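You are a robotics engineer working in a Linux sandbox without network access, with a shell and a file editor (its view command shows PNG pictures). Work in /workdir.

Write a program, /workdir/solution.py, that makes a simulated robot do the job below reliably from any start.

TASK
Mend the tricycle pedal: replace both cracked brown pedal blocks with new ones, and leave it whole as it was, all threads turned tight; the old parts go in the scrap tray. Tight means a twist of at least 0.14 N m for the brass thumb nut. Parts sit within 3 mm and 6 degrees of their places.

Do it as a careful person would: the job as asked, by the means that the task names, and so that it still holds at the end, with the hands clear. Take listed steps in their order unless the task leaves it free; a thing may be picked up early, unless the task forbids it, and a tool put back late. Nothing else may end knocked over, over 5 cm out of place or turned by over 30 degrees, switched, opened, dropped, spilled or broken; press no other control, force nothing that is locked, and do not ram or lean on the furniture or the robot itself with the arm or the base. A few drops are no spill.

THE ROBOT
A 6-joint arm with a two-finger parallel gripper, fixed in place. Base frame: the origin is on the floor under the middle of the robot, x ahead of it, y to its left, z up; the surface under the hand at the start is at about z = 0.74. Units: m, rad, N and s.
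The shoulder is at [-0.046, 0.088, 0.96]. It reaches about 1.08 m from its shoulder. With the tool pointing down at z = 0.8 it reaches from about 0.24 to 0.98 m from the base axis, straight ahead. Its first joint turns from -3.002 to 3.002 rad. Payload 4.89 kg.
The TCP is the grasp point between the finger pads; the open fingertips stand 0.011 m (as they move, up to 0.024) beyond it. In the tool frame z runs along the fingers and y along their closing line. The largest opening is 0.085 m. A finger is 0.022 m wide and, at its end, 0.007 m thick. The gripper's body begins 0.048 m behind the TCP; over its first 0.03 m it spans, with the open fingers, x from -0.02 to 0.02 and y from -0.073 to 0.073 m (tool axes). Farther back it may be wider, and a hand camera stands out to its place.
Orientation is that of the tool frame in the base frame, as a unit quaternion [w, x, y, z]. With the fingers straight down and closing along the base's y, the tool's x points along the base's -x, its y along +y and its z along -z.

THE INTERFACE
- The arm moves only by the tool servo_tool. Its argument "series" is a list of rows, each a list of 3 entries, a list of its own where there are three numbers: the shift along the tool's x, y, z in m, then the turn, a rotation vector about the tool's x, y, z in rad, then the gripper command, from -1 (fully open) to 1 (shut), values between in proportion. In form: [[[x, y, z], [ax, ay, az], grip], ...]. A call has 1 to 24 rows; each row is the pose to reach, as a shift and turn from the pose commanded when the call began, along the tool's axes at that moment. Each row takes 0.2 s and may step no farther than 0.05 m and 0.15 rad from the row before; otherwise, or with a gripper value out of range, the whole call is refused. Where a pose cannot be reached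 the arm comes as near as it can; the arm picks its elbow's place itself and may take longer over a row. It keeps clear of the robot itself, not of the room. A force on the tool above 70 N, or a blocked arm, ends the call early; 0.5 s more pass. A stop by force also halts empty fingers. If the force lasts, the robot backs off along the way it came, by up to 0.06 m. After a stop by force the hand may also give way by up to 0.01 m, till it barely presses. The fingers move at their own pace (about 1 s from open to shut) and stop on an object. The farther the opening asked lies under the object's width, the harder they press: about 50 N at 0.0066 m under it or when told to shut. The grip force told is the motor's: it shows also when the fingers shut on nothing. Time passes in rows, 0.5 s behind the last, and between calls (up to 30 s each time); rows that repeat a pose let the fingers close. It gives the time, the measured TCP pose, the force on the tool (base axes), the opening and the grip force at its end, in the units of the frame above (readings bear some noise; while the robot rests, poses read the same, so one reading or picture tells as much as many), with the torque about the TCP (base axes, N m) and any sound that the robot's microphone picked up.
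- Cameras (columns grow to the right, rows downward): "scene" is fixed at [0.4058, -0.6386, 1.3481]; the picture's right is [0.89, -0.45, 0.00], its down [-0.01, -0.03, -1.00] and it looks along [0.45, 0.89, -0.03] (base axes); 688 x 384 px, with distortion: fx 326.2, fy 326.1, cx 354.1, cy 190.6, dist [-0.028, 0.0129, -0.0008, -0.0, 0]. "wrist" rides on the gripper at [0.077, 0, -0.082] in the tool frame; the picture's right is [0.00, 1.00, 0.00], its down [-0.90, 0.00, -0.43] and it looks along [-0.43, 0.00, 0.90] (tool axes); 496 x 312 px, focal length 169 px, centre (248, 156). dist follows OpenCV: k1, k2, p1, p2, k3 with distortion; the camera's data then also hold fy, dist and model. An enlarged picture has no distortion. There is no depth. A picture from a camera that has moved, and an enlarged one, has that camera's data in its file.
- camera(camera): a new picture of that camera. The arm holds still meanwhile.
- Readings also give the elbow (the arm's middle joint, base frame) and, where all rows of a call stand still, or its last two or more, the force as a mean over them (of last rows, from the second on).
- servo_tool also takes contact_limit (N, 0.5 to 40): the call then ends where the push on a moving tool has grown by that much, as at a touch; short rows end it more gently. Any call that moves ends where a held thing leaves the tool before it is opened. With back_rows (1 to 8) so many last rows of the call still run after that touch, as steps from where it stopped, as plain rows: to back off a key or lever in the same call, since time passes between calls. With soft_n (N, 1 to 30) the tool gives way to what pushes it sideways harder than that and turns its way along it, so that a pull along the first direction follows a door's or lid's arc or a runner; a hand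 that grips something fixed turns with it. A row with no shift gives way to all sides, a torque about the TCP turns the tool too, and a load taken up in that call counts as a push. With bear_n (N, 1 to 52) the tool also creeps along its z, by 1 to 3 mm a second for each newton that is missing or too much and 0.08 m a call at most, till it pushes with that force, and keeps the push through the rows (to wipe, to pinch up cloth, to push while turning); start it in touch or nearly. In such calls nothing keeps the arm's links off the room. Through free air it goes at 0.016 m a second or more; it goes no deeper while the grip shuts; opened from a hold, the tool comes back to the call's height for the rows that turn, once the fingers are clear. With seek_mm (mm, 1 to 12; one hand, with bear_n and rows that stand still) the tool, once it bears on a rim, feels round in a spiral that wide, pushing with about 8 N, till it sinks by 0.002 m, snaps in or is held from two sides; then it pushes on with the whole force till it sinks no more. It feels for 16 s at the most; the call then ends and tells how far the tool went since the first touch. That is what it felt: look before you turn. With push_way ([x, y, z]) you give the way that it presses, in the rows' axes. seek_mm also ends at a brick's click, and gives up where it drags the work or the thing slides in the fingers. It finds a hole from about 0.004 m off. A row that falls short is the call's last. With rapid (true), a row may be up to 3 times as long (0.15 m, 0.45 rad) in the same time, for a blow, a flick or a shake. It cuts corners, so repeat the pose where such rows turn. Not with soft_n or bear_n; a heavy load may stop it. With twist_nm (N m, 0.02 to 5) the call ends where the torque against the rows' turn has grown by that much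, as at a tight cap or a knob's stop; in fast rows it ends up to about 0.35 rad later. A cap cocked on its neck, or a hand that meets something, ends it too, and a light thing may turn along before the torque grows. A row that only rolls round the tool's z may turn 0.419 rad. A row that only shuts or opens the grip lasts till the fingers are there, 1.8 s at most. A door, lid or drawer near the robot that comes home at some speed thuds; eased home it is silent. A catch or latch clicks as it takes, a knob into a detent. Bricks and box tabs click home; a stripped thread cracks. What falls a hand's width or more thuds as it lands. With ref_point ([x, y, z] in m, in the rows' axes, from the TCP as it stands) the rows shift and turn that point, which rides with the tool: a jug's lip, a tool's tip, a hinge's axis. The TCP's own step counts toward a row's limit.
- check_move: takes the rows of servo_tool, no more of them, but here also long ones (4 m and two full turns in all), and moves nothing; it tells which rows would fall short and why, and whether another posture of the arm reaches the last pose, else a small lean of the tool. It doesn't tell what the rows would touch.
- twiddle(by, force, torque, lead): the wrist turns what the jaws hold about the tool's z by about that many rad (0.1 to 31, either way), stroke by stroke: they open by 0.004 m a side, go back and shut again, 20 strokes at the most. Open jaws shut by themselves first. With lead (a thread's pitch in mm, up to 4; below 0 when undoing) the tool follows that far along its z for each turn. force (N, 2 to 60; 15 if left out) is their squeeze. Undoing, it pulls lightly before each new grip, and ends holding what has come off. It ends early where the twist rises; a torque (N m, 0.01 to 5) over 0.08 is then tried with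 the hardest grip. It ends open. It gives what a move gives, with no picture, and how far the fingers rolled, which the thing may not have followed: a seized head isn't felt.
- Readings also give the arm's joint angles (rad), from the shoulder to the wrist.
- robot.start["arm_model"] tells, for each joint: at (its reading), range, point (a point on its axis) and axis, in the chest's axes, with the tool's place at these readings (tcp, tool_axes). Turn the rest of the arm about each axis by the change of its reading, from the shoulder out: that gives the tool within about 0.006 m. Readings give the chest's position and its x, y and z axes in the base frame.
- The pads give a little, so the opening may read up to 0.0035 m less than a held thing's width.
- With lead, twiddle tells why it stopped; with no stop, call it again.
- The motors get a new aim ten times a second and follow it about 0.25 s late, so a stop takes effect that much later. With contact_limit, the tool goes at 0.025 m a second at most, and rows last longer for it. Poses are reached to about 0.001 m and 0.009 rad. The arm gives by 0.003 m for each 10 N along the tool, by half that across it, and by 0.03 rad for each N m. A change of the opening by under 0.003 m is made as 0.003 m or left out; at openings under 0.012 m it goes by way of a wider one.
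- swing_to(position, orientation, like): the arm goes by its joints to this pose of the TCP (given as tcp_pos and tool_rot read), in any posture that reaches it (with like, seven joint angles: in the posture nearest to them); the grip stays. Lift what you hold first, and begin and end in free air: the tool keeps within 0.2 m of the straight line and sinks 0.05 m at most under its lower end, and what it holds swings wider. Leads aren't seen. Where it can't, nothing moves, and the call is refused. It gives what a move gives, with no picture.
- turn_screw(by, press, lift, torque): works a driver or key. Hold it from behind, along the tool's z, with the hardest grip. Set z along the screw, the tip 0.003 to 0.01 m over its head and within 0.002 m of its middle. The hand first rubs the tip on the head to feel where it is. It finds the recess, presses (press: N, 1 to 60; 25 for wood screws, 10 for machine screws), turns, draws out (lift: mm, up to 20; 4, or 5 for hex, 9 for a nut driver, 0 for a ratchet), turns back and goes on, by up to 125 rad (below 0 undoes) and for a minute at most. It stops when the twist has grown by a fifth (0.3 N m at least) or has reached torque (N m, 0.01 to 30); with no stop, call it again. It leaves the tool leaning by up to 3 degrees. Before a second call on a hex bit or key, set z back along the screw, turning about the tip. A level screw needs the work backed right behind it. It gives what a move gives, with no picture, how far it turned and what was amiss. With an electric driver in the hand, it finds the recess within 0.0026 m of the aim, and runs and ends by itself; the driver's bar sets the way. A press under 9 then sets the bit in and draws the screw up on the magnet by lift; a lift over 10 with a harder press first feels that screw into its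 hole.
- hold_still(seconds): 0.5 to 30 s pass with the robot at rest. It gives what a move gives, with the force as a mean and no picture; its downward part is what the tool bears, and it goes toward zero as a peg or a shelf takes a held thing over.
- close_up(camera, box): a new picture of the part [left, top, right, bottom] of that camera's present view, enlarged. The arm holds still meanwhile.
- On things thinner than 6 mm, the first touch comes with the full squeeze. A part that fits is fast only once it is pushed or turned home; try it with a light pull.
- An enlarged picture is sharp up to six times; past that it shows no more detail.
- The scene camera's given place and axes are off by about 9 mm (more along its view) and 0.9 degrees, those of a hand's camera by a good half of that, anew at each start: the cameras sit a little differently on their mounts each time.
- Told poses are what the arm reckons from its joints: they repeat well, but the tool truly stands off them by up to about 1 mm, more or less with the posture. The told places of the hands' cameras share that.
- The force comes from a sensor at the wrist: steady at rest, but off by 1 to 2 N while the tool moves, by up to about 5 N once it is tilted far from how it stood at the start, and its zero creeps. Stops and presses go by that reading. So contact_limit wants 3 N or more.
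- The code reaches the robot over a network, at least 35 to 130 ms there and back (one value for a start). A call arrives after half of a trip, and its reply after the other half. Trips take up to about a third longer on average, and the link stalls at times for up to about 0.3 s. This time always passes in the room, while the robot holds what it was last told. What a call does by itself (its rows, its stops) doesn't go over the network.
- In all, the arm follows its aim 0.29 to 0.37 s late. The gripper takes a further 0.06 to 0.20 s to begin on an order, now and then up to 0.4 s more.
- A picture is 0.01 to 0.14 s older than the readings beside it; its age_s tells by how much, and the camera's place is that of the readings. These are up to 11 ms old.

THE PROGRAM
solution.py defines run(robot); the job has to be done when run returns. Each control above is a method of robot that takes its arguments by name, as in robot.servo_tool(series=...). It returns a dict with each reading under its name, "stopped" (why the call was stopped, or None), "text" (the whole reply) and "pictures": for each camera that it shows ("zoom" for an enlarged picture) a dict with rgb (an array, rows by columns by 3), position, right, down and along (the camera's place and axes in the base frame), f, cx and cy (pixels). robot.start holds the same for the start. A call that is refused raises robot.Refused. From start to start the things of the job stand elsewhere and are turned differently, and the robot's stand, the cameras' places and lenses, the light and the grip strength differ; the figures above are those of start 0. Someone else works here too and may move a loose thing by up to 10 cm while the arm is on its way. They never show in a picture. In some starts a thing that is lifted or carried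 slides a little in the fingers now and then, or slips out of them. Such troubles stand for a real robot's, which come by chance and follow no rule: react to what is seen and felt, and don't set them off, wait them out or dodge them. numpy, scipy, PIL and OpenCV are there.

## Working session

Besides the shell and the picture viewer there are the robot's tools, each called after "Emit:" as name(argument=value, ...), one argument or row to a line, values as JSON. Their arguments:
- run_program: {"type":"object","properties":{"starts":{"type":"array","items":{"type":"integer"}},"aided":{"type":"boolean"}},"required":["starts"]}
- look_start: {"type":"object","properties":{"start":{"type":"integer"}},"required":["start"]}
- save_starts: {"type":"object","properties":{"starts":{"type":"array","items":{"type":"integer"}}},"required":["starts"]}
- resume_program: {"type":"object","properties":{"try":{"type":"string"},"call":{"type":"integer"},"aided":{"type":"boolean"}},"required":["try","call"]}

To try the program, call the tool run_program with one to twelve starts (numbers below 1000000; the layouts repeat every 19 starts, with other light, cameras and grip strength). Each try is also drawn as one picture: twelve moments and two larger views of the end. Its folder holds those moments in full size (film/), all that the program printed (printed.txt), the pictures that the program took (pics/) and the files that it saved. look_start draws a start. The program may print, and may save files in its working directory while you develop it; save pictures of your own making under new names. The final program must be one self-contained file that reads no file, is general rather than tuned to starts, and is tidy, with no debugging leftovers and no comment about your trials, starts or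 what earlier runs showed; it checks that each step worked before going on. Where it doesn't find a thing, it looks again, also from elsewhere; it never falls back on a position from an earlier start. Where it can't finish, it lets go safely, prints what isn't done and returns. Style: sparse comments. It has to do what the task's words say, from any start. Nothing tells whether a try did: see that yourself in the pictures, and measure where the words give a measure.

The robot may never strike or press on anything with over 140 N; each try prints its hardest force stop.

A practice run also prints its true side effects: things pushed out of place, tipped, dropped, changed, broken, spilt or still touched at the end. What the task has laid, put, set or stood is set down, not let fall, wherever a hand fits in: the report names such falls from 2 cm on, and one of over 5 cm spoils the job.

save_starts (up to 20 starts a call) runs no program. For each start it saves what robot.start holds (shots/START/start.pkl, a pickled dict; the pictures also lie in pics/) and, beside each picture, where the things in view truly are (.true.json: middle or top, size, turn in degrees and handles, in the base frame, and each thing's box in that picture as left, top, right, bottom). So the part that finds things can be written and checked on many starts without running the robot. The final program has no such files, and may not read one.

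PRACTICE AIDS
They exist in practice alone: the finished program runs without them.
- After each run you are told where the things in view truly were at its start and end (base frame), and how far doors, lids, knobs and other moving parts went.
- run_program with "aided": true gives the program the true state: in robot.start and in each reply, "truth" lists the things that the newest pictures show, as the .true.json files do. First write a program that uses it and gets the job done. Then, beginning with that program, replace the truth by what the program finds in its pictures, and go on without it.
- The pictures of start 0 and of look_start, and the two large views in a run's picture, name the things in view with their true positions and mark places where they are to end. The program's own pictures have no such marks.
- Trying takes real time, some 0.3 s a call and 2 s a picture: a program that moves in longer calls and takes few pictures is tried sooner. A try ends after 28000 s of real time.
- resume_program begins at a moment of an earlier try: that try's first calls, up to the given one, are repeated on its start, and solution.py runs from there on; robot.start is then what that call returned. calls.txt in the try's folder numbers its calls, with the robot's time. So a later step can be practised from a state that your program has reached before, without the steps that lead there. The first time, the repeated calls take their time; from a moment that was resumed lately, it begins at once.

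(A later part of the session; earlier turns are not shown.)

```bash
cd /workdir && cat src/a_geom.py src/b_parts.py src/c_view.py
```

```text
"""Mends the tricycle pedal: strips it, swaps both blocks and builds it up again."""
import contextlib
import functools
import itertools

import cv2
import numpy as np
from scipy.spatial import ConvexHull, cKDTree
from scipy.spatial.transform import Rotation

MM = 0.001
X, Y, Z = np.eye(3)


# ---------------------------------------------------------------- poses

def unit(v):
    return v / np.linalg.norm(v)


def rot(vector):
    return Rotation.from_rotvec(vector).as_matrix()


def rotvec(R):
    return Rotation.from_matrix(R).as_rotvec()


def pose(p=(0, 0, 0), R=np.eye(3)):
    T = np.eye(4)
    T[:3, :3], T[:3, 3] = R, p
    return T


def inv(T):
    return pose(-T[:3, :3].T @ T[:3, 3], T[:3, :3].T)


def apply(T, points):
    return np.asarray(points, float) @ T[:3, :3].T + T[:3, 3]


def shifted(T, by):
    return pose(by) @ T


def nudged(T, step):
    """T shifted by step[:3] and turned about its own origin by step[3:], in base axes."""
    return pose(T[:3, 3] + step[:3], rot(step[3:]) @ T[:3, :3])


def bearing(v):
    return float(np.arctan2(v[1], v[0]))


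def wrap(angle, period=2 * np.pi):
    return (angle + period / 2) % period - period / 2


def angle_between(a, b):
    return float(np.arccos(np.clip(unit(a) @ unit(b), -1, 1)))


def apart(a, b):
    return float(np.linalg.norm(np.asarray(a)[:2] - np.asarray(b)[:2]))


def facing(heading, lean=0.0):
    """Fingers down, the camera looking toward the heading; lean tips the fingers that way too."""
    return rot(Z * heading) @ np.diag([-1.0, 1.0, -1.0]) @ rot(-Y * lean)


# ---------------------------------------------------------------- shapes

def circle(radius, n=32):
    a = np.arange(n) * 2 * np.pi / n
    return radius * np.c_[np.cos(a), np.sin(a)]


def oblong(length, width, corner=0.0):
    a = np.linspace(0, np.pi / 2, 7 if corner else 1)
    arcs = []
    for k, sign in enumerate([(1, 1), (-1, 1), (-1, -1), (1, -1)]):
        middle = np.multiply(sign, (length / 2 - corner, width / 2 - corner))
        arcs.append(middle + corner * np.c_[np.cos(a + k * np.pi / 2), np.sin(a + k * np.pi / 2)])
    return np.vstack(arcs)


def loop(outline, z, x=0.0):
    return np.c_[outline + (x, 0), np.full(len(outline), z)] * MM


def prism(outline, low, high, x=0.0):
    return np.vstack([loop(outline, low, x), loop(outline, high, x)])


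def lathe(*profile):
    return np.vstack([loop(circle(radius), z) for radius, z in profile])


def box(xs, ys, zs):
    return np.array(list(itertools.product(xs, ys, zs))) * MM


class Shape:
    """Convex pieces, plus marks (a loop and the normal of its face), with points along all edges."""

    def __init__(self, pieces, marks=(), spacing=1.5 * MM):
        self.pieces, self.marks = list(pieces), list(marks)
        self.corners = np.vstack(self.pieces)
        self.middle = (self.corners.min(0) + self.corners.max(0)) / 2
        self.planes, edges = [], []
        for corners in self.pieces:
            hull = ConvexHull(corners)
            self.planes.append(np.unique(hull.equations.round(7), axis=0))
            normals = hull.equations[:, :3]
            for face, k in np.ndindex(len(normals), 3):
                other = hull.neighbors[face, k]
                bend = normals[face] @ normals[other]
                if face < other and bend < 0.9999:
                    a, b = corners[np.delete(hull.simplices[face], k)]
                    edges.append((a, b, normals[face], normals[other], bend < 0.5))
        for line, normal in marks:
            edges += [(a, b, normal, normal, True) for a, b in zip(line, np.roll(line, 1, axis=0))]
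        rows = []
        for a, b, first, second, sharp in edges:
            length = np.linalg.norm(b - a)
            n = max(1, round(length / spacing))
            rows += [np.r_[a + (b - a) * (k + 0.5) / n, (b - a) / length, first, second, sharp,
                           length / n / spacing] for k in range(n)]
        rows = np.array(rows)
        self.points, self.along, self.first, self.second = np.split(rows[:, :12], 4, axis=1)
        self.sharp, self.share = rows[:, 12] > 0, rows[:, 13]

    def hides(self, points, eye):
        """Which points the shape covers as seen from the eye, all in its own frame."""
        hidden = np.zeros(len(points), bool)
        for planes in self.planes:
            start = points @ planes[:, :3].T + planes[:, 3] + 0.1 * MM
            end = planes[:, :3] @ eye + planes[:, 3] + 0.1 * MM
            with np.errstate(divide="ignore", invalid="ignore"):
                crossing = start / (start - end)
            enter = np.where(start > 0, np.where(end > 0, np.inf, crossing), 0).max(axis=1)
            leave = np.where((start <= 0) & (end > 0), crossing, 1).min(axis=1)
            hidden |= enter < leave
        return hidden

    def contains(self, points):
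        return np.any([(points @ planes[:, :3].T + planes[:, 3]).max(axis=1) < 0 for planes in self.planes], axis=0)

    def resting(self, R, spot):
        """The pose in which the shape, turned by R, rests with its middle over the spot."""
        middle = R @ self.middle
        return pose(spot - np.r_[middle[:2], (self.corners @ R[2]).min()], R)


# ---------------------------------------------------------------- the parts (mm, z up from each one's foot)

class Kind:
    """A kind of part: its shape and colour, how it is gripped and how it sits on the pedal."""

    def __init__(self, name, colour, shape, posts, width, hold, waist, seat, post_top, caught, period, rests):
        self.name, self.colour, self.shape = name, colour, shape
        self.posts = posts  # where along the pedal such parts sit
        self.width = width * MM  # across the fingers
        self.hold = hold * MM  # where the fingertips end in a grip from above
        self.waist = waist * MM  # where a grip from any other side takes it
        self.seat = seat * MM  # its foot over the stand's, once in place
        self.post_top = post_top * MM  # the tip of the post that it goes over
        self.caught = caught * MM  # it is surely on that post once its foot is this low
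        self.period = period  # of its turn about z; 0 if round
        self.rests = [rot(turn) for turn in rests]  # the ways in which it may lie
        self.height = shape.corners[:, 2].max()
        self.size = np.ptp(shape.corners, axis=0).max()


def bore(outline, z, up=1, x=0.0):
    return loop(outline, z, x), Z * up


ROD = 32
RIBS = np.vstack([oblong(21.6, 15.6), oblong(15.6, 21.6)])
BLOCK_SHAPE = Shape([np.vstack([prism(oblong(19.6, 19.6, 1), 0, 64), prism(RIBS, 2, 62)])],
                    [bore(oblong(8, 8), 64), bore(oblong(8, 8), 0, -1)])
PLATE_SHAPE = Shape([prism(oblong(91.8, 26, 6), 0, 3), prism(circle(11), 3, 13)],
                    [bore(circle(8), 13), bore(circle(8), 0, -1)]
                    + [bore(circle(3.2, 16), z, up, x) for x in (-ROD, ROD) for z, up in ((3, 1), (0, -1))])
NUT_SHAPE = Shape([prism(circle(6.9), 0, 8.5), lathe((6.9, 8.5), (9.3, 10), (9.3, 20))],
                  [bore(circle(2.7, 16), 20), bore(circle(2.7, 16), 0, -1)])
BUSH_SHAPE = Shape([prism(circle(7), 0, 10), prism(circle(11.2), 10, 17)],
                   [bore(circle(4.3, 16), 17), bore(circle(4.3, 16), 0, -1)])
CAP_SHAPE = Shape([lathe((10.75, 0), (10.75, 9.6), (10.1, 12.7), (7.8, 14.9), (5.3, 15.8), (2, 16.2))],
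                  [bore(circle(4.2, 16), 0, -1)])

RODS, SPINDLE = (-ROD * MM, ROD * MM), (0.0,)
UPRIGHT, ON_SIDE, ON_HEAD = Y * 0, Y * np.pi / 2, Y * np.pi
ROLLING = (UPRIGHT, ON_HEAD, ON_SIDE)
NEW = Kind("new block", "white", BLOCK_SHAPE, RODS, 22, 36, 38, 39, 116.5, 93, np.pi / 2, (UPRIGHT, ON_SIDE))
OLD = Kind("old block", "brown", BLOCK_SHAPE, RODS, 22, 36, 38, 39, 116.5, 93, np.pi / 2, (UPRIGHT, ON_SIDE))
PLATE = Kind("end plate", "red", PLATE_SHAPE, SPINDLE, 22, 4.5, 3, 103, 132, 111, np.pi, (UPRIGHT, ON_HEAD, X * 1.72))
NUT = Kind("thumb nut", "brass", NUT_SHAPE, RODS, 20, 12, 15, 106, 116.5, 114, 0, (*ROLLING, Y * 1.28))
BUSH = Kind("spindle bush", "white", BUSH_SHAPE, SPINDLE, 23, 10.7, 13.5, 106, 132, 111, 0, (*ROLLING, Y * 1.1))
CAP = Kind("dust cap", "black", CAP_SHAPE, SPINDLE, 22, 3, 9, 123, 132, 129, 0, (*ROLLING, Y * 2))
PITCH = 0.8 * MM
HUB_FLATS = np.pi / 5  # from one flat of the plate's hub to the next
SEATED = 2.5 * MM  # a part counts as home within this of its seat

STAND = Shape([prism(oblong(119, 79.4), 0, 23.3), prism(oblong(91.6, 25.7, 7), 36.4, 39.4), prism(circle(7.6), 39, 103),
               lathe((4, 103), (4, 131), (3, 132))]
              + [prism(oblong(6.4, 6.4), 39, 99, x) for x in (-ROD, ROD)]
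              + [prism(circle(2.3, 16), 99, 116.5, x) for x in (-ROD, ROD)])
TRAY = Shape([prism(oblong(130, 110, 12), 0, 28)], spacing=3 * MM)
TRAY_RIM = Shape([prism(oblong(125.5, 105.5, 12), 27.8, 28)], spacing=3 * MM)
TRAY_WALLS = Shape([box((-65, 65), (-55, 55), (0, 4))]
                   + [box((-65, 65), (s * 51, s * 55), (0, 28)) for s in (-1, 1)]
                   + [box((s * 61, s * 65), (-55, 55), (0, 28)) for s in (-1, 1)], spacing=3 * MM)
STAND_HALF, STAND_FOOT, PEDAL_TOP = np.array([60, 40]) * MM, 24 * MM, 139 * MM
TRAY_HALF, TRAY_FLOOR = np.array([61, 51]) * MM, 4 * MM
BOARD_THICKNESS = 9 * MM
TABLE = 0.74


@functools.lru_cache(None)
def pedal_shape(fitted):
    """The stand with the given (kind, post) pairs on it."""
    pieces, marks = list(STAND.pieces), []
    for kind, post in fitted:
        pieces += [corners + (post, 0, kind.seat) for corners in kind.shape.pieces]
        marks += [(line + (post, 0, kind.seat), normal) for line, normal in kind.shape.marks]
    return Shape(pieces, marks, 2 * MM)


# ---------------------------------------------------------------- pictures

def disc(radius):
    return cv2.getStructuringElement(cv2.MORPH_ELLIPSE, (2 * int(round(radius)) + 1,) * 2)


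def blobs(mask, join=1, least=4):
    """The mask's patches, largest first, with gaps of up to twice `join` pixels closed."""
    closed = cv2.morphologyEx(mask.astype(np.uint8), cv2.MORPH_CLOSE, disc(join))
    count, labels, stats, _ = cv2.connectedComponentsWithStats(closed)
    order = sorted(range(1, count), key=lambda k: -stats[k, 4])
    return [labels == k for k in order[:12] if stats[k, 4] >= least]


def pixels_of(mask):
    return np.argwhere(mask)[:, ::-1].astype(float)


def enclosing(points, z):
    """The smallest level rectangle round the points: its pose (x along the longer side) and half sides."""
    middle, sides, angle = cv2.minAreaRect((points[:, :2] / MM).astype(np.float32))
    turn = np.radians(angle) + (np.pi / 2 if sides[0] < sides[1] else 0)
    return pose((*np.multiply(middle, MM), z), rot(Z * turn)), np.sort(sides)[::-1] * MM / 2


class View:
    """One picture. Its camera stands at the told pose times the mount's measured error."""

    def __init__(self, picture, mount=np.eye(4), screens=()):
        left, _, right = np.linalg.svd(np.column_stack([picture[k] for k in ("right", "down", "along")]))
        self.told = pose(picture["position"], left @ right)
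        self.eye = self.told @ mount
        self.f = picture["f"]
        self.middle = np.array([picture["cx"], picture["cy"]]) - 0.5
        self.rgb = cv2.GaussianBlur(np.asarray(picture["rgb"], np.float32), (0, 0), 0.8)
        self.size = np.array(self.rgb.shape[1::-1])
        self.screens = list(screens)
        red, green, blue = np.log(self.rgb + 6).transpose(2, 0, 1)
        self.tint = np.dstack([red - green, green - blue])
        self.light = (red + green + blue) / 3

    def project(self, points):
        local = apply(inv(self.eye), points)
        return self.middle + self.f * local[..., :2] / np.maximum(local[..., 2:], 0.01)

    def on_level(self, pixels, z):
        flat = (np.asarray(pixels, float) - self.middle) / self.f
        rays = np.concatenate([flat, np.ones_like(flat[..., :1])], axis=-1) @ self.eye[:3, :3].T
        return self.eye[:3, 3] + rays * (z - self.eye[2, 3]) / np.minimum(rays[..., 2:], -0.05)

    def at_depth(self, pixels, point):
        """The places that the pixels show, were they as far off as the point."""
        flat = (pixels - self.middle) / self.f
        return apply(self.eye, np.c_[flat, np.ones(len(flat))] * apply(inv(self.eye), point)[2])

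    def hidden(self, points, screens=()):
        covered = np.zeros(len(points), bool)
        for shape, place in [*self.screens, *screens]:
            covered |= shape.hides(apply(inv(place), points), apply(inv(place), self.eye[:3, 3]))
        return covered

    def floor(self, z):
        """Where each pixel's ray meets a level."""
        return self.on_level(np.dstack(np.meshgrid(*map(np.arange, self.size))), z)

    def inside(self, pixels, margin=2):
        return np.all((pixels >= margin) & (pixels <= self.size - 1 - margin), axis=-1)

    def pixels_per_metre(self, point):
        return self.f / max(apply(inv(self.eye), point)[2], 0.01)

    def sample(self, pixels, image=None):
        grid = pixels.astype(np.float32)
        return cv2.remap(self.rgb if image is None else image, grid[..., 0], grid[..., 1],
                         cv2.INTER_LINEAR, borderMode=cv2.BORDER_REPLICATE)

    def mask(self, things, grow=0):
        out = np.zeros(self.rgb.shape[:2], np.uint8)
        for shape, T in things:
            for corners in shape.pieces:
                pixels = np.clip(self.project(apply(T, corners)), -4000, 4000)
                cv2.fillConvexPoly(out, cv2.convexHull((pixels * 8).round().astype(np.int32)), 1, shift=3)
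        return cv2.dilate(out, disc(grow)) > 0

    def brightness(self, radius):
        """The light against that of the surroundings, on a log scale."""
        levels = np.clip(self.light * 45, 0, 255).astype(np.uint8)
        return self.light - cv2.medianBlur(levels, 2 * int(np.clip(radius, 2, 100)) + 1) / 45

    def edges(self, shape, T, screens=()):
        """The shape's edge points in sight: places, pixels, normals in the picture and weights."""
        eye = apply(inv(T), self.eye[:3, 3])
        sight = eye - shape.points
        first, second = (shape.first * sight).sum(1) > 0, (shape.second * sight).sum(1) > 0
        keep = np.flatnonzero((first != second) | (shape.sharp & first))
        keep = keep[~shape.hides(shape.points[keep], eye)]
        keep = keep[self.inside(self.project(apply(T, shape.points[keep])))]
        keep = keep[~self.hidden(apply(T, shape.points[keep]), screens)]
        points = apply(T, shape.points[keep])
        pixels = self.project(points)
        step = self.project(points + 1e-4 * shape.along[keep] @ T[:3, :3].T) - pixels
        length = np.linalg.norm(step, axis=1) + 1e-12
        across = step[:, ::-1] * (1, -1) / length[:, None]
        foreshortening = length / max(np.percentile(length, 80), 1e-12) if len(keep) else length
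        return points, pixels, across, shape.share[keep] * np.minimum(foreshortening, 1)

    def contrast(self, pixels, across, offsets):
        """The colour step across the edge, at offsets (pixels) along its normal."""
        spots = pixels[:, None] + across[:, None] * offsets[None, :, None]
        step = self.sample(spots + across[:, None]) - self.sample(spots - across[:, None])
        return np.linalg.norm(step, axis=2)

    def measure(self, shape, T, reach, screens=()):
        """How far (m) the picture's edges lie from the shape's, and how a shift changes that."""
        points, pixels, across, weight = self.edges(shape, T, screens)
        if len(points) < 4:
            return np.zeros((0, 3)), np.zeros(0), np.zeros((0, 3)), np.zeros(0)
        scale = self.pixels_per_metre(points.mean(0))
        span = max(1.5, reach * scale)
        offsets = np.arange(-np.ceil(span) - 1, np.ceil(span) + 1.1, 0.5)
        step = self.contrast(pixels, across, offsets)
        peak = np.zeros_like(step, bool)
        peak[:, 1:-1] = (step[:, 1:-1] >= step[:, :-2]) & (step[:, 1:-1] > step[:, 2:])
        merit = peak * step / (step + 25) * np.exp(-0.5 * (offsets / span) ** 2)
        row, best = np.arange(len(step)), np.clip(merit.argmax(1), 1, len(offsets) - 2)
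        low, mid, high = (step[row, best + k] for k in (-1, 0, 1))
        miss = offsets[best] + 0.25 * np.clip((high - low) / np.maximum(2 * mid - low - high, 1e-6), -1, 1)
        weight = weight * peak[row, best] * mid ** 2 / (mid ** 2 + 15 ** 2)
        slope = np.stack([((self.project(points + 1e-4 * axis) - pixels) * across).sum(1) for axis in (X, Y, Z)], 1)
        return points, miss / scale, slope / (1e-4 * scale), weight

    def support(self, shape, T, screens=()):
        """The share of the shape's edges that the picture shows where they belong."""
        points, pixels, across, weight = self.edges(shape, T, screens)
        if len(points) < 8:
            return 0.0
        offsets = np.arange(-4, 4.1, 0.5)
        step = self.contrast(pixels, across, offsets)
        near = np.abs(offsets) <= np.clip(0.5 * MM * self.pixels_per_metre(points.mean(0)), 1, 2)
        here = step[:, near].max(1)
        found = here ** 2 / (here ** 2 + 12 ** 2) * np.clip(here / (step.max(1) + 1e-6), 0, 1) ** 2
        return float(found @ weight / weight.sum())

    def align(self, shape, T, reach, screens=()):
        """Slides the shape's outline over the picture; gives the best pose at that height and its merit."""
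        points, pixels, across, weight = self.edges(shape, T, screens)
        if len(points) < 8:
            return T, 0.0
        middle = points.mean(0)
        span = reach * self.pixels_per_metre(middle)
        stride = max(1.0, span / 14)
        soft = cv2.GaussianBlur(self.rgb, (0, 0), stride * 0.7)
        line = np.arange(-span, span + 0.01, stride)
        slides = np.stack(np.meshgrid(line, line), -1).reshape(-1, 2)
        few = slice(None, None, max(1, len(points) // 250))
        spots, side = pixels[few, None] + slides, across[few, None] * stride
        step = np.linalg.norm(self.sample(spots + side, soft) - self.sample(spots - side, soft), axis=2)
        merit = weight[few] @ (step / (step + 20)) / weight[few].sum()
        target = self.on_level(self.project(middle) + slides[merit.argmax()], middle[2])
        return shifted(T, target - middle), float(merit.max())


FLAT = np.eye(6)[[0, 1, 5]]
LEVEL = np.eye(6)[[0, 1, 2, 5]]
FREE = np.eye(6)


def robust_step(jacobian, miss, weight, noise, stiffness):
    step = np.zeros(jacobian.shape[1])
    for _ in range(4):
        w = weight / (1 + ((miss - jacobian @ step) / noise) ** 2) ** 2
        step = np.linalg.solve(jacobian.T @ (jacobian * w[:, None]) + np.diag(stiffness), jacobian.T @ (w * miss))
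    return step


def twist_rows(points, slope, origin):
    return np.c_[slope, np.cross(points - origin, slope)]


def fit(views, shape, T, freedom=FLAT, reach=2 * MM, screens=(), rounds=7):
    """Refines a pose along the rows of freedom (shift and turn, base axes) till the edges agree."""
    stiffness = freedom ** 2 @ np.r_[[0.05] * 3, [2e-5] * 3]
    for span in np.geomspace(reach, 0.5 * MM, rounds):
        points, miss, slope, weight = map(np.concatenate, zip(*(v.measure(shape, T, span, screens) for v in views)))
        if len(miss) < 8:
            break
        jacobian = twist_rows(points, slope, T[:3, 3]) @ freedom.T
        T = nudged(T, robust_step(jacobian, miss, weight, 0.7 * span, stiffness) @ freedom)
    return T


def calibrate(views, shape, T, mount, reach=3 * MM):
    """Finds the camera's mounting error together with the pose of a shape seen from many sides."""
    stiffness = np.r_[[0.01] * 3, 1e-5, [0.01] * 3, [1e-5] * 3]
    for span in np.geomspace(reach, 0.5 * MM, 10):
        jacobians, misses, weights = [], [], []
        for view in views:
            view.eye = view.told @ mount
            points, miss, slope, weight = view.measure(shape, T, span)
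            own = twist_rows(apply(inv(view.eye), points), slope @ view.eye[:3, :3], 0)
            jacobians.append(np.c_[twist_rows(points, slope, T[:3, 3]) @ LEVEL.T, -own])
            misses.append(miss)
            weights.append(weight)
        step = robust_step(np.vstack(jacobians), np.concatenate(misses), np.concatenate(weights), 0.7 * span, stiffness)
        T, mount = nudged(T, step[:4] @ LEVEL), mount @ pose(step[4:7], rot(step[7:]))
    for view in views:
        view.eye = view.told @ mount
    return T, mount
```

```bash
cd /workdir && cat src/d_arm.py src/e_bench.py
```

```text
# ---------------------------------------------------------------- the arm

class Setback(Exception):
    """A step went wrong in a way that another try may mend."""


class Slipped(Setback):
    """The part has left the fingers."""


class NoWay(Setback):
    """The arm can't get there."""


class Stuck(Exception):
    """The job can't go on."""


class Missing(Stuck):
    """A part is nowhere to be seen."""


WIDEST = 85 * MM
TIP = 23.8 * MM  # the fingertips beyond the TCP, at small openings
PALM = box((-20, 20), (-73, 73), (-78, -48))
BEHIND_PALM = [box((-42, 42), (-62, 62), (-110, -78)), box((-60, 45), (-45, 45), (-300, -110)),
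               box((42, 96), (-24, 24), (-115, -70)), box((96, 105), (-24, 24), (-115, -82)),
               box((-57, -42), (-21, 21), (-120, -80))]


def tip_at(opening):
    """The fingers swing on links, so that they stand shorter when wide open."""
    return TIP - 57 * MM + np.sqrt((57 * MM) ** 2 - (opening / 2 - 5 * MM) ** 2)


def fingers(opening):
    half, tip = opening / MM / 2, tip_at(max(opening - 18 * MM, 10 * MM)) / MM
    sections = [(11, 7.5, -14, tip), (11, 16, -14, tip - 14), (16, 30, -48, -14)]
    return [box((-x, x), (s * half, s * (half + y)), (z0, z1)) for x, y, z0, z1 in sections for s in (-1, 1)]


@functools.lru_cache(None)
def hand_shape(opening):
    return Shape(fingers(opening) + [PALM], spacing=20 * MM)


@functools.lru_cache(None)
def hand_skin(opening):
    """Points all over the hand, the camera and the wrist, in the tool's frame."""
    points = []
    for corners in fingers(opening) + [PALM] + BEHIND_PALM:
        low, high = corners.min(0), corners.max(0)
        spacing = 7 * MM if high[2] > -0.075 else 14 * MM
        grid = np.array(list(itertools.product(*(np.linspace(a, b, int((b - a) / spacing) + 2)
                                                 for a, b in zip(low, high)))))
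        points.append(grid[(np.isclose(grid, low) | np.isclose(grid, high)).any(1)])
    return np.vstack(points)


def line(start, goal, stride=10 * MM):
    """Poses along the straight way from one pose to another, both included."""
    step = np.r_[goal[:3, 3] - start[:3, 3], rotvec(goal[:3, :3] @ start[:3, :3].T)]
    n = int(np.ceil(max(np.linalg.norm(step[:3]) / stride, np.linalg.norm(step[3:]) / 0.06, 1) - 1e-6))
    return np.array([nudged(start, step * k / n) for k in range(n + 1)])


class Arm:
    """The robot's readings, its reach and its plain moves."""

    def __init__(self, robot):
        self.robot = robot
        self.opening = WIDEST
        self.squeezing = False
        self.sounds = ""
        self.note(robot.start)
        self.lens = inv(self.T) @ View(robot.start["pictures"]["wrist"]).told
        model = robot.start["arm_model"]
        points, across = np.array(model["point"]), np.array(model["axis"][1])
        self.hub = np.add(robot.start["chest position"], [*points[0, :2], points[1, 2]])
        self.offset = (points[5] - points[0]) @ across
        self.upper, self.fore = (np.linalg.norm(np.cross(points[b] - points[a], across)) for a, b in ((1, 3), (3, 4)))
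        self.hand = (model["tcp"] - points[5]) @ self.T[:3, 2]
        self.link = np.linalg.norm(model["tcp"] - self.hand * self.T[:3, 2] - points[5])

    def note(self, reply):
        w, x, y, z = reply["tool_rot"]
        self.T = pose(reply["tcp_pos"], Rotation.from_quat([x, y, z, w]).as_matrix())
        self.force, self.torque = np.array(reply["wrist_force"]), np.array(reply["ft_torque"])
        self.width, self.roll = reply["grip_width"], reply["joint angles"][-1]
        self.stopped = reply["stopped"]
        self.sounds += str(reply.get("heard") or "")
        if self.squeezing and (self.width < 8 * MM or reply["grip_force"] < 3):
            self.squeezing = False
            raise Slipped("nothing between the fingers")

    def posture(self, T):
        """For tool poses: the angles (base, wrist pitch, wrist bend, roll), points along the
        forearm and the wrist's joints, and how far the joints are from their limits."""
        x, z = T[..., :3, 0], T[..., :3, 2]
        wrist = T[..., :3, 3] - self.hand * z - self.hub
        radius = np.maximum(np.hypot(wrist[..., 0], wrist[..., 1]), self.offset)
        base = np.arctan2(wrist[..., 1], wrist[..., 0]) - np.arcsin(self.offset / radius)
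        ahead = np.stack([np.cos(base), np.sin(base), 0 * base], -1)
        across = np.cross(Z, ahead)
        back = np.cross(across, z)
        back /= np.linalg.norm(back, axis=-1, keepdims=True)
        knuckle = wrist + self.link * back
        out, up = (knuckle * ahead).sum(-1), knuckle[..., 2]
        fold = (out ** 2 + up ** 2 - self.upper ** 2 - self.fore ** 2) / (2 * self.upper * self.fore)
        elbow = np.arccos(np.clip(fold, -1, 1))
        pitch = np.arctan2(back[..., 2], -(back * ahead).sum(-1))
        bend = np.arccos(np.clip((z * across).sum(-1), -1, 1))
        roll = np.arctan2((np.cross(back, x) * z).sum(-1), (back * x).sum(-1))
        slope = (np.arctan2(up, out) - elbow / 2)[..., None]
        corner = knuckle - self.offset * across
        joints = [wrist, knuckle, corner, corner - self.fore / 2 * (np.cos(slope) * ahead + np.sin(slope) * Z)]
        links = np.concatenate([np.linspace(a, b, 6, axis=-2) for a, b in zip(joints, joints[1:])], axis=-2)
        reserve = np.min([elbow - 0.2, 2.6 - elbow, 2.95 - np.abs(base), 0.9 - pitch, 3.03 - np.abs(roll),
                          1.25 - np.abs(bend - np.pi / 2)], axis=0)
        return np.stack([base, pitch, bend, roll], -1), self.hub + links, reserve

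    def reaches(self, T, reserve=0.08):
        return bool(np.all(self.posture(T)[2] > reserve))

    def sweep(self, start, goal):
        """Poses on a straight way, turned as the joints would turn them, so that none passes its limit."""
        first, last = self.posture(start)[0], self.posture(goal)[0]
        shift = goal[:3, 3] - start[:3, 3]
        n = int(max(np.linalg.norm(shift) / (8 * MM), np.abs(last - first).sum() / 0.06)) + 2
        poses = []
        for share in np.linspace(0, 1, n):
            base, pitch, bend, roll = first + share * (last - first)
            R = rot(Z * base) @ rot(Y * pitch) @ rot(X * (np.pi / 2 - bend)) @ facing(0) @ rot(Z * roll)
            poses.append(pose(start[:3, 3] + share * shift, R))
        return np.array(poses)

    def rolled(self, T, roll):
        """The pose turned about the tool's z till the last joint stands at the given angle."""
        return T @ pose(R=rot(Z * (roll - self.posture(T)[0][3])))

    def servo(self, rows, **options):
        """Rows are a shift and a turn in the tool's axes."""
        command = float(1 - 2 * self.opening / WIDEST)
        series = [[[float(a) for a in row[:3]], [float(a) for a in row[3:]], command] for row in rows]
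        self.note(self.robot.servo_tool(series=series, **options))

    def run_through(self, poses, **options):
        """One row for each pose; False if something stopped the arm."""
        for first in range(0, len(poses), 16):
            steps = inv(self.T) @ np.array(poses[first:first + 16])
            self.servo([np.r_[T[:3, 3], rotvec(T[:3, :3])] for T in steps], **options)
            if self.stopped:
                return False
        return True

    def follow(self, poses):
        """Goes along closely spaced poses through free air."""
        rows, last = [], poses[0]
        for T, then in zip(poses[1:-1], poses[2:]):
            step = inv(last) @ then
            if np.linalg.norm(step[:3, 3]) > 0.035 or np.linalg.norm(rotvec(step[:3, :3])) > 0.115:
                rows.append(T)
                last = T
        if not self.run_through(rows + [poses[-1]]):
            raise Setback(f"the arm was stopped: {self.stopped}")

    def slide(self, goal):
        self.follow(line(self.T, goal))

    def settle(self, goal):
        for _ in range(3):
            error = inv(self.T) @ goal
            if np.linalg.norm(error[:3, 3]) < 0.2 * MM and np.linalg.norm(rotvec(error[:3, :3])) < 0.004:
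                return
            self.slide(goal)

    def feel(self, goal, stride, limit=4.0):
        """Goes straight toward the goal, a stride a row; True if it met something on the way."""
        return not self.run_through(line(self.T, goal, stride)[1:], contact_limit=limit)

    def twist(self, angle, sink=0.0, **options):
        n = int(np.ceil(abs(angle) / 0.4))
        self.servo([np.r_[Z * sink, Z * angle] * k / n for k in range(1, n + 1)], **options)

    def spread(self, opening):
        self.squeezing = False
        if abs(opening - self.opening) > 0.5 * MM:
            self.opening = min(opening, WIDEST)
            self.servo([np.zeros(6)])

    def squeeze(self, opening, width):
        """Shuts the fingers toward the opening, and checks that they hold a thing of up to that width."""
        self.spread(opening)
        for _ in range(3):
            if self.width < width + 1 * MM:
                break
            self.rest()
        self.squeezing = True
        self.rest()
        if not opening + 0.4 * MM < self.width < width + 2 * MM:
            raise Setback("the fingers sit badly on the part")

    def rest(self, seconds=0.5):
        self.note(self.robot.hold_still(seconds=seconds))


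# ---------------------------------------------------------------- the bench

class Part:
    """A part sits on the pedal at a post (its offset along the plate), or lies at T, or is lost."""

    def __init__(self, kind, post=None):
        self.kind, self.post = kind, post
        self.T = self.last_seen = None
        self.proud = 0.0  # how far it stands over its seat
        self.fumbles = []  # tool poses in which it couldn't be taken up

    def lose(self, near):
        self.post, self.T, self.last_seen = None, None, near


class Relief:
    """The heights of everything round the pedal, on a grid."""
    CELL, CELLS = 2 * MM, 800

    def __init__(self, middle, ground, things, spread):
        self.corner = middle[:2] - self.CELL * self.CELLS / 2
        heights = np.full((self.CELLS, self.CELLS), ground, np.float32)
        pieces = [apply(T, corners) for shape, T in things for corners in shape.pieces]
        for points in sorted(pieces, key=lambda points: points[:, 2].max()):
            outline = cv2.convexHull(((points[:, :2] - self.corner) / self.CELL * 8).round().astype(np.int32))
            cv2.fillConvexPoly(heights, outline, max(float(points[:, 2].max()), ground), shift=3)
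        self.heights = cv2.dilate(heights, disc(spread / self.CELL))

    def swollen(self):
        """The heights over which the middle of an arm's link has to stay."""
        return cv2.dilate(self.heights, disc(5), iterations=5) + 0.055

    def cells(self, points):
        cells = np.clip(((points[..., :2] - self.corner) / self.CELL).round().astype(int), 0, self.CELLS - 1)
        return cells[..., 1], cells[..., 0]

    def under(self, points):
        return self.heights[self.cells(points)]

    def gaps(self, poses, points):
        """For each pose, how high the lowest of the points that ride with it stands over the relief."""
        placed = points @ poses[:, :3, :3].transpose(0, 2, 1) + poses[:, None, :3, 3]
        return (placed[..., 2] - self.under(placed)).min(axis=1)

    def headroom(self, links):
        return (links[..., 2] - self.swollen[self.cells(links)]).min(axis=-1)


class Bench:
    """What is known of the things on the table."""

    def __init__(self):
        self.stand = self.tray = self.board = None
        self.board_half = self.board_shape = self.backdrop = None
        self.parts = []
        self.cells = self.seen = self.cluttered = None  # points all over the board

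    @property
    def level(self):
        return self.stand[2, 3]

    def set_board(self, T, half):
        """The hand keeps off a slope behind the board, where the leaflet leans."""
        self.board, self.board_half = T, half
        x, y = half / MM
        self.board_shape = Shape([prism(oblong(2 * x, 2 * y), -BOARD_THICKNESS / MM, 0)], spacing=0.1)
        self.backdrop = Shape([box((-x - 50, x + 50), (y + 10 + 12 * k, y + 400), (0, 24 * (k + 1)))
                               for k in range(12)], spacing=0.1)
        self.cells = self.board_grid(4 * MM)
        self.seen, self.cluttered = np.zeros((2, len(self.cells)), bool)

    def board_grid(self, pitch):
        grid = np.stack(np.meshgrid(*(np.arange(-half, half, pitch) for half in self.board_half), [0]), -1)
        return apply(self.board, grid.reshape(-1, 3))

    def on_board(self, points, margin=0.0):
        return np.all(np.abs(apply(inv(self.board), points)[..., :2]) <= self.board_half - margin, axis=-1)

    def in_range(self, points):
        """Where a loose part may have got to: on the board, or on the table before and beside it."""
        x, y, _ = np.moveaxis(apply(inv(self.board), points), -1, 0)
        return (np.abs(x) < self.board_half[0] + 0.2) & (y > -self.board_half[1] - 0.25) & (y < self.board_half[1])

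    def in_tray(self, point, margin=0.0):
        return bool(np.all(np.abs(apply(inv(self.tray), point)[:2]) < TRAY_HALF - margin))

    def levels(self, point, doubt):
        """The heights on which a thing near the point may lie."""
        found = []
        if not self.on_board(point, doubt):
            found.append(self.level - BOARD_THICKNESS)
        if self.on_board(point, -doubt):
            found.append(self.level)
        if np.all(np.abs(apply(inv(self.stand), point)[:2]) < STAND_HALF + doubt):
            found.append(self.level + STAND_FOOT)
        if self.tray is not None and self.in_tray(point, -doubt):
            found.append(self.level + TRAY_FLOOR)
        return found

    def seat(self, kind, post):
        return self.stand @ pose((post, 0, kind.seat))

    def pedal(self, but=None):
        return pedal_shape(tuple((p.kind, p.post) for p in self.parts if p.post is not None and p is not but))

    def loose(self, but=None):
        return [(part.kind.shape, part.T) for part in self.parts if part.T is not None and part is not but]

    def things(self, but=None):
        things = [(self.pedal(but), self.stand)] + self.loose(but)
        return things if self.tray is None else things + [(TRAY_WALLS, self.tray)]

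    def relief(self, spread, but=None, least=-BOARD_THICKNESS):
        things = self.things(but)
        if self.board is not None:
            things += [(self.board_shape, self.board), (self.backdrop, self.board)]
        return Relief(self.stand[:3, 3], self.level + least, things, spread)

    def free_spots(self, radius, near, but=None):
        """Places on the bare board with that much room round them, the nearest first."""
        spots = self.board_grid(0.015)
        spots = spots[self.on_board(spots, 0.024) & (self.relief(radius, but).under(spots) < self.level + MM)]
        return sorted(spots[self.room(spots) > 0.025], key=lambda spot: apart(spot, near))

    def room(self, points):
        """How far round each point the board has been seen bare."""
        return cKDTree(self.cells[~self.seen | self.cluttered, :2]).query(points[:, :2], distance_upper_bound=0.05)[0]

    def is_clear(self, shape, T):
        """Whether a part at T, and the fingers round it, would be on the bare board."""
        outline = apply(T, shape.points[::4])
        return self.on_board(outline, 12 * MM).all() and self.room(outline).min() > 14 * MM


def taut(heights):
    """The lowest arch that passes over all the heights."""
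    index = np.arange(len(heights))
    hull = ConvexHull(np.r_[np.c_[index, heights], [[0, -9], [index[-1], -9]]])
    top = np.sort(hull.vertices[hull.vertices < len(heights)])
    return np.interp(index, top, heights[top])


def backed_off(tool, by):
    return tool @ pose(-Z * by)


class Pilot:
    """Takes the hand, and the part in it, safely over the bench."""
    CLEARANCE, CRUISE = 15 * MM, 55 * MM
    SIGHT = unit(np.array([-0.4, 0, 1]))  # from the camera, past the fingertips

    def __init__(self, arm, bench):
        self.arm, self.bench = arm, bench
        self.held = self.grip = None  # the part in the hand, and its pose in the tool's frame

    def outward(self, point):
        return bearing(point - self.arm.hub)

    def airway(self):
        return self.bench.relief(10 * MM, self.held, self.CRUISE)

    def body(self):
        skin = hand_skin(round(max(self.arm.opening, self.arm.width), 3))
        return skin if self.held is None else np.vstack([skin, apply(self.grip, self.held.kind.shape.points[::5])])

    def shortfall(self, poses, airway):
        """How far each pose has to be raised for the hand, its load and the arm to be well clear."""
        gaps = np.minimum(airway.gaps(poses, self.body()), airway.headroom(self.arm.posture(poses)[1]))
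        return np.maximum(self.CLEARANCE - gaps, 0)

    def route(self, start, goal, airway):
        """Three legs (up, over and down), or None where the arm can't follow them."""
        poses = self.arm.sweep(start, goal)
        poses[:, 2, 3] = taut(poses[:, 2, 3] + self.shortfall(poses, airway))
        if not self.arm.reaches(poses[1:], 0.0):
            return None
        over = np.concatenate([poses[:1]] + [line(a, b)[1:] for a, b in zip(poses, poses[1:])])
        return [line(start, poses[0]), over, line(poses[-1], goal)]

    def plan(self, goal):
        """The direct way, or else one by a pose high up and nearer to the robot."""
        start, airway = self.arm.T, self.airway()
        legs = self.route(start, goal, airway)
        for T in (start, goal):
            if legs is None:
                via = shifted(T, 0.12 * unit((self.arm.hub - T[:3, 3]) * (1, 1, 0)))
                via = shifted(via, Z * self.shortfall(via[None], airway)[0])
                first, second = self.route(start, via, airway), self.route(via, goal, airway)
                legs = first + second if first and second else None
        return legs

    def travel(self, goal):
        legs = self.plan(goal)
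        if legs is None:
            raise NoWay("no way for the arm")
        for leg in legs:
            if len(leg) > 2 or np.abs(leg[-1] - leg[0]).max() > 1.5 * MM:
                self.arm.follow(leg)
        if np.linalg.norm(self.arm.T[:3, 3] - goal[:3, 3]) > 6 * MM:
            raise Setback("the arm fell short")

    def vantage(self, target, distance, heading, lean=0.0):
        R = facing(heading, lean)
        return pose(target - R @ (self.arm.lens[:3, 3] + distance * self.SIGHT), R)

    def visit(self, target, distance, heading, slant=0.0):
        """Brings the camera to where it sees the target from about that far and that side."""
        airway, (pedal, stand) = self.airway(), self.bench.things()[0]
        options = itertools.product((0, 0.04, 0.08), (0, 0.3, 0.6), np.arange(-6, 7) * 0.5)
        for further, lean, turn in sorted(options, key=lambda o: 12 * o[0] + abs(o[1] - slant) + abs(o[2])):
            T = self.vantage(target, distance + further, heading + turn, lean)
            if not self.arm.reaches(T) or self.shortfall(T[None], airway)[0] > self.CLEARANCE:
                continue
            near, eye = apply(inv(stand), [target, apply(T, self.arm.lens[:3, 3])])
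            hidden = apart(target, stand[:3, 3]) > 0.04 and pedal.hides(near[None], eye)[0]
            if not hidden and self.plan(T):
                self.travel(T)
                return heading + turn
        raise NoWay("no place to look from")

    def hover(self, tool, relief, opening):
        """The pose from which to go straight in to the tool pose, or None if that way isn't free."""
        rise = max(self.bench.level + self.CRUISE + self.CLEARANCE - apply(tool, Z * TIP)[2], 45 * MM)
        start = backed_off(tool, rise)
        ends = np.array([start, tool])
        if not self.arm.reaches(ends) or relief.headroom(np.linspace(*self.arm.posture(ends)[1], 5)).min() < 0.015:
            return None
        return start if relief.gaps(line(start, tool), hand_skin(opening)).min() > 0.5 * MM else None
```

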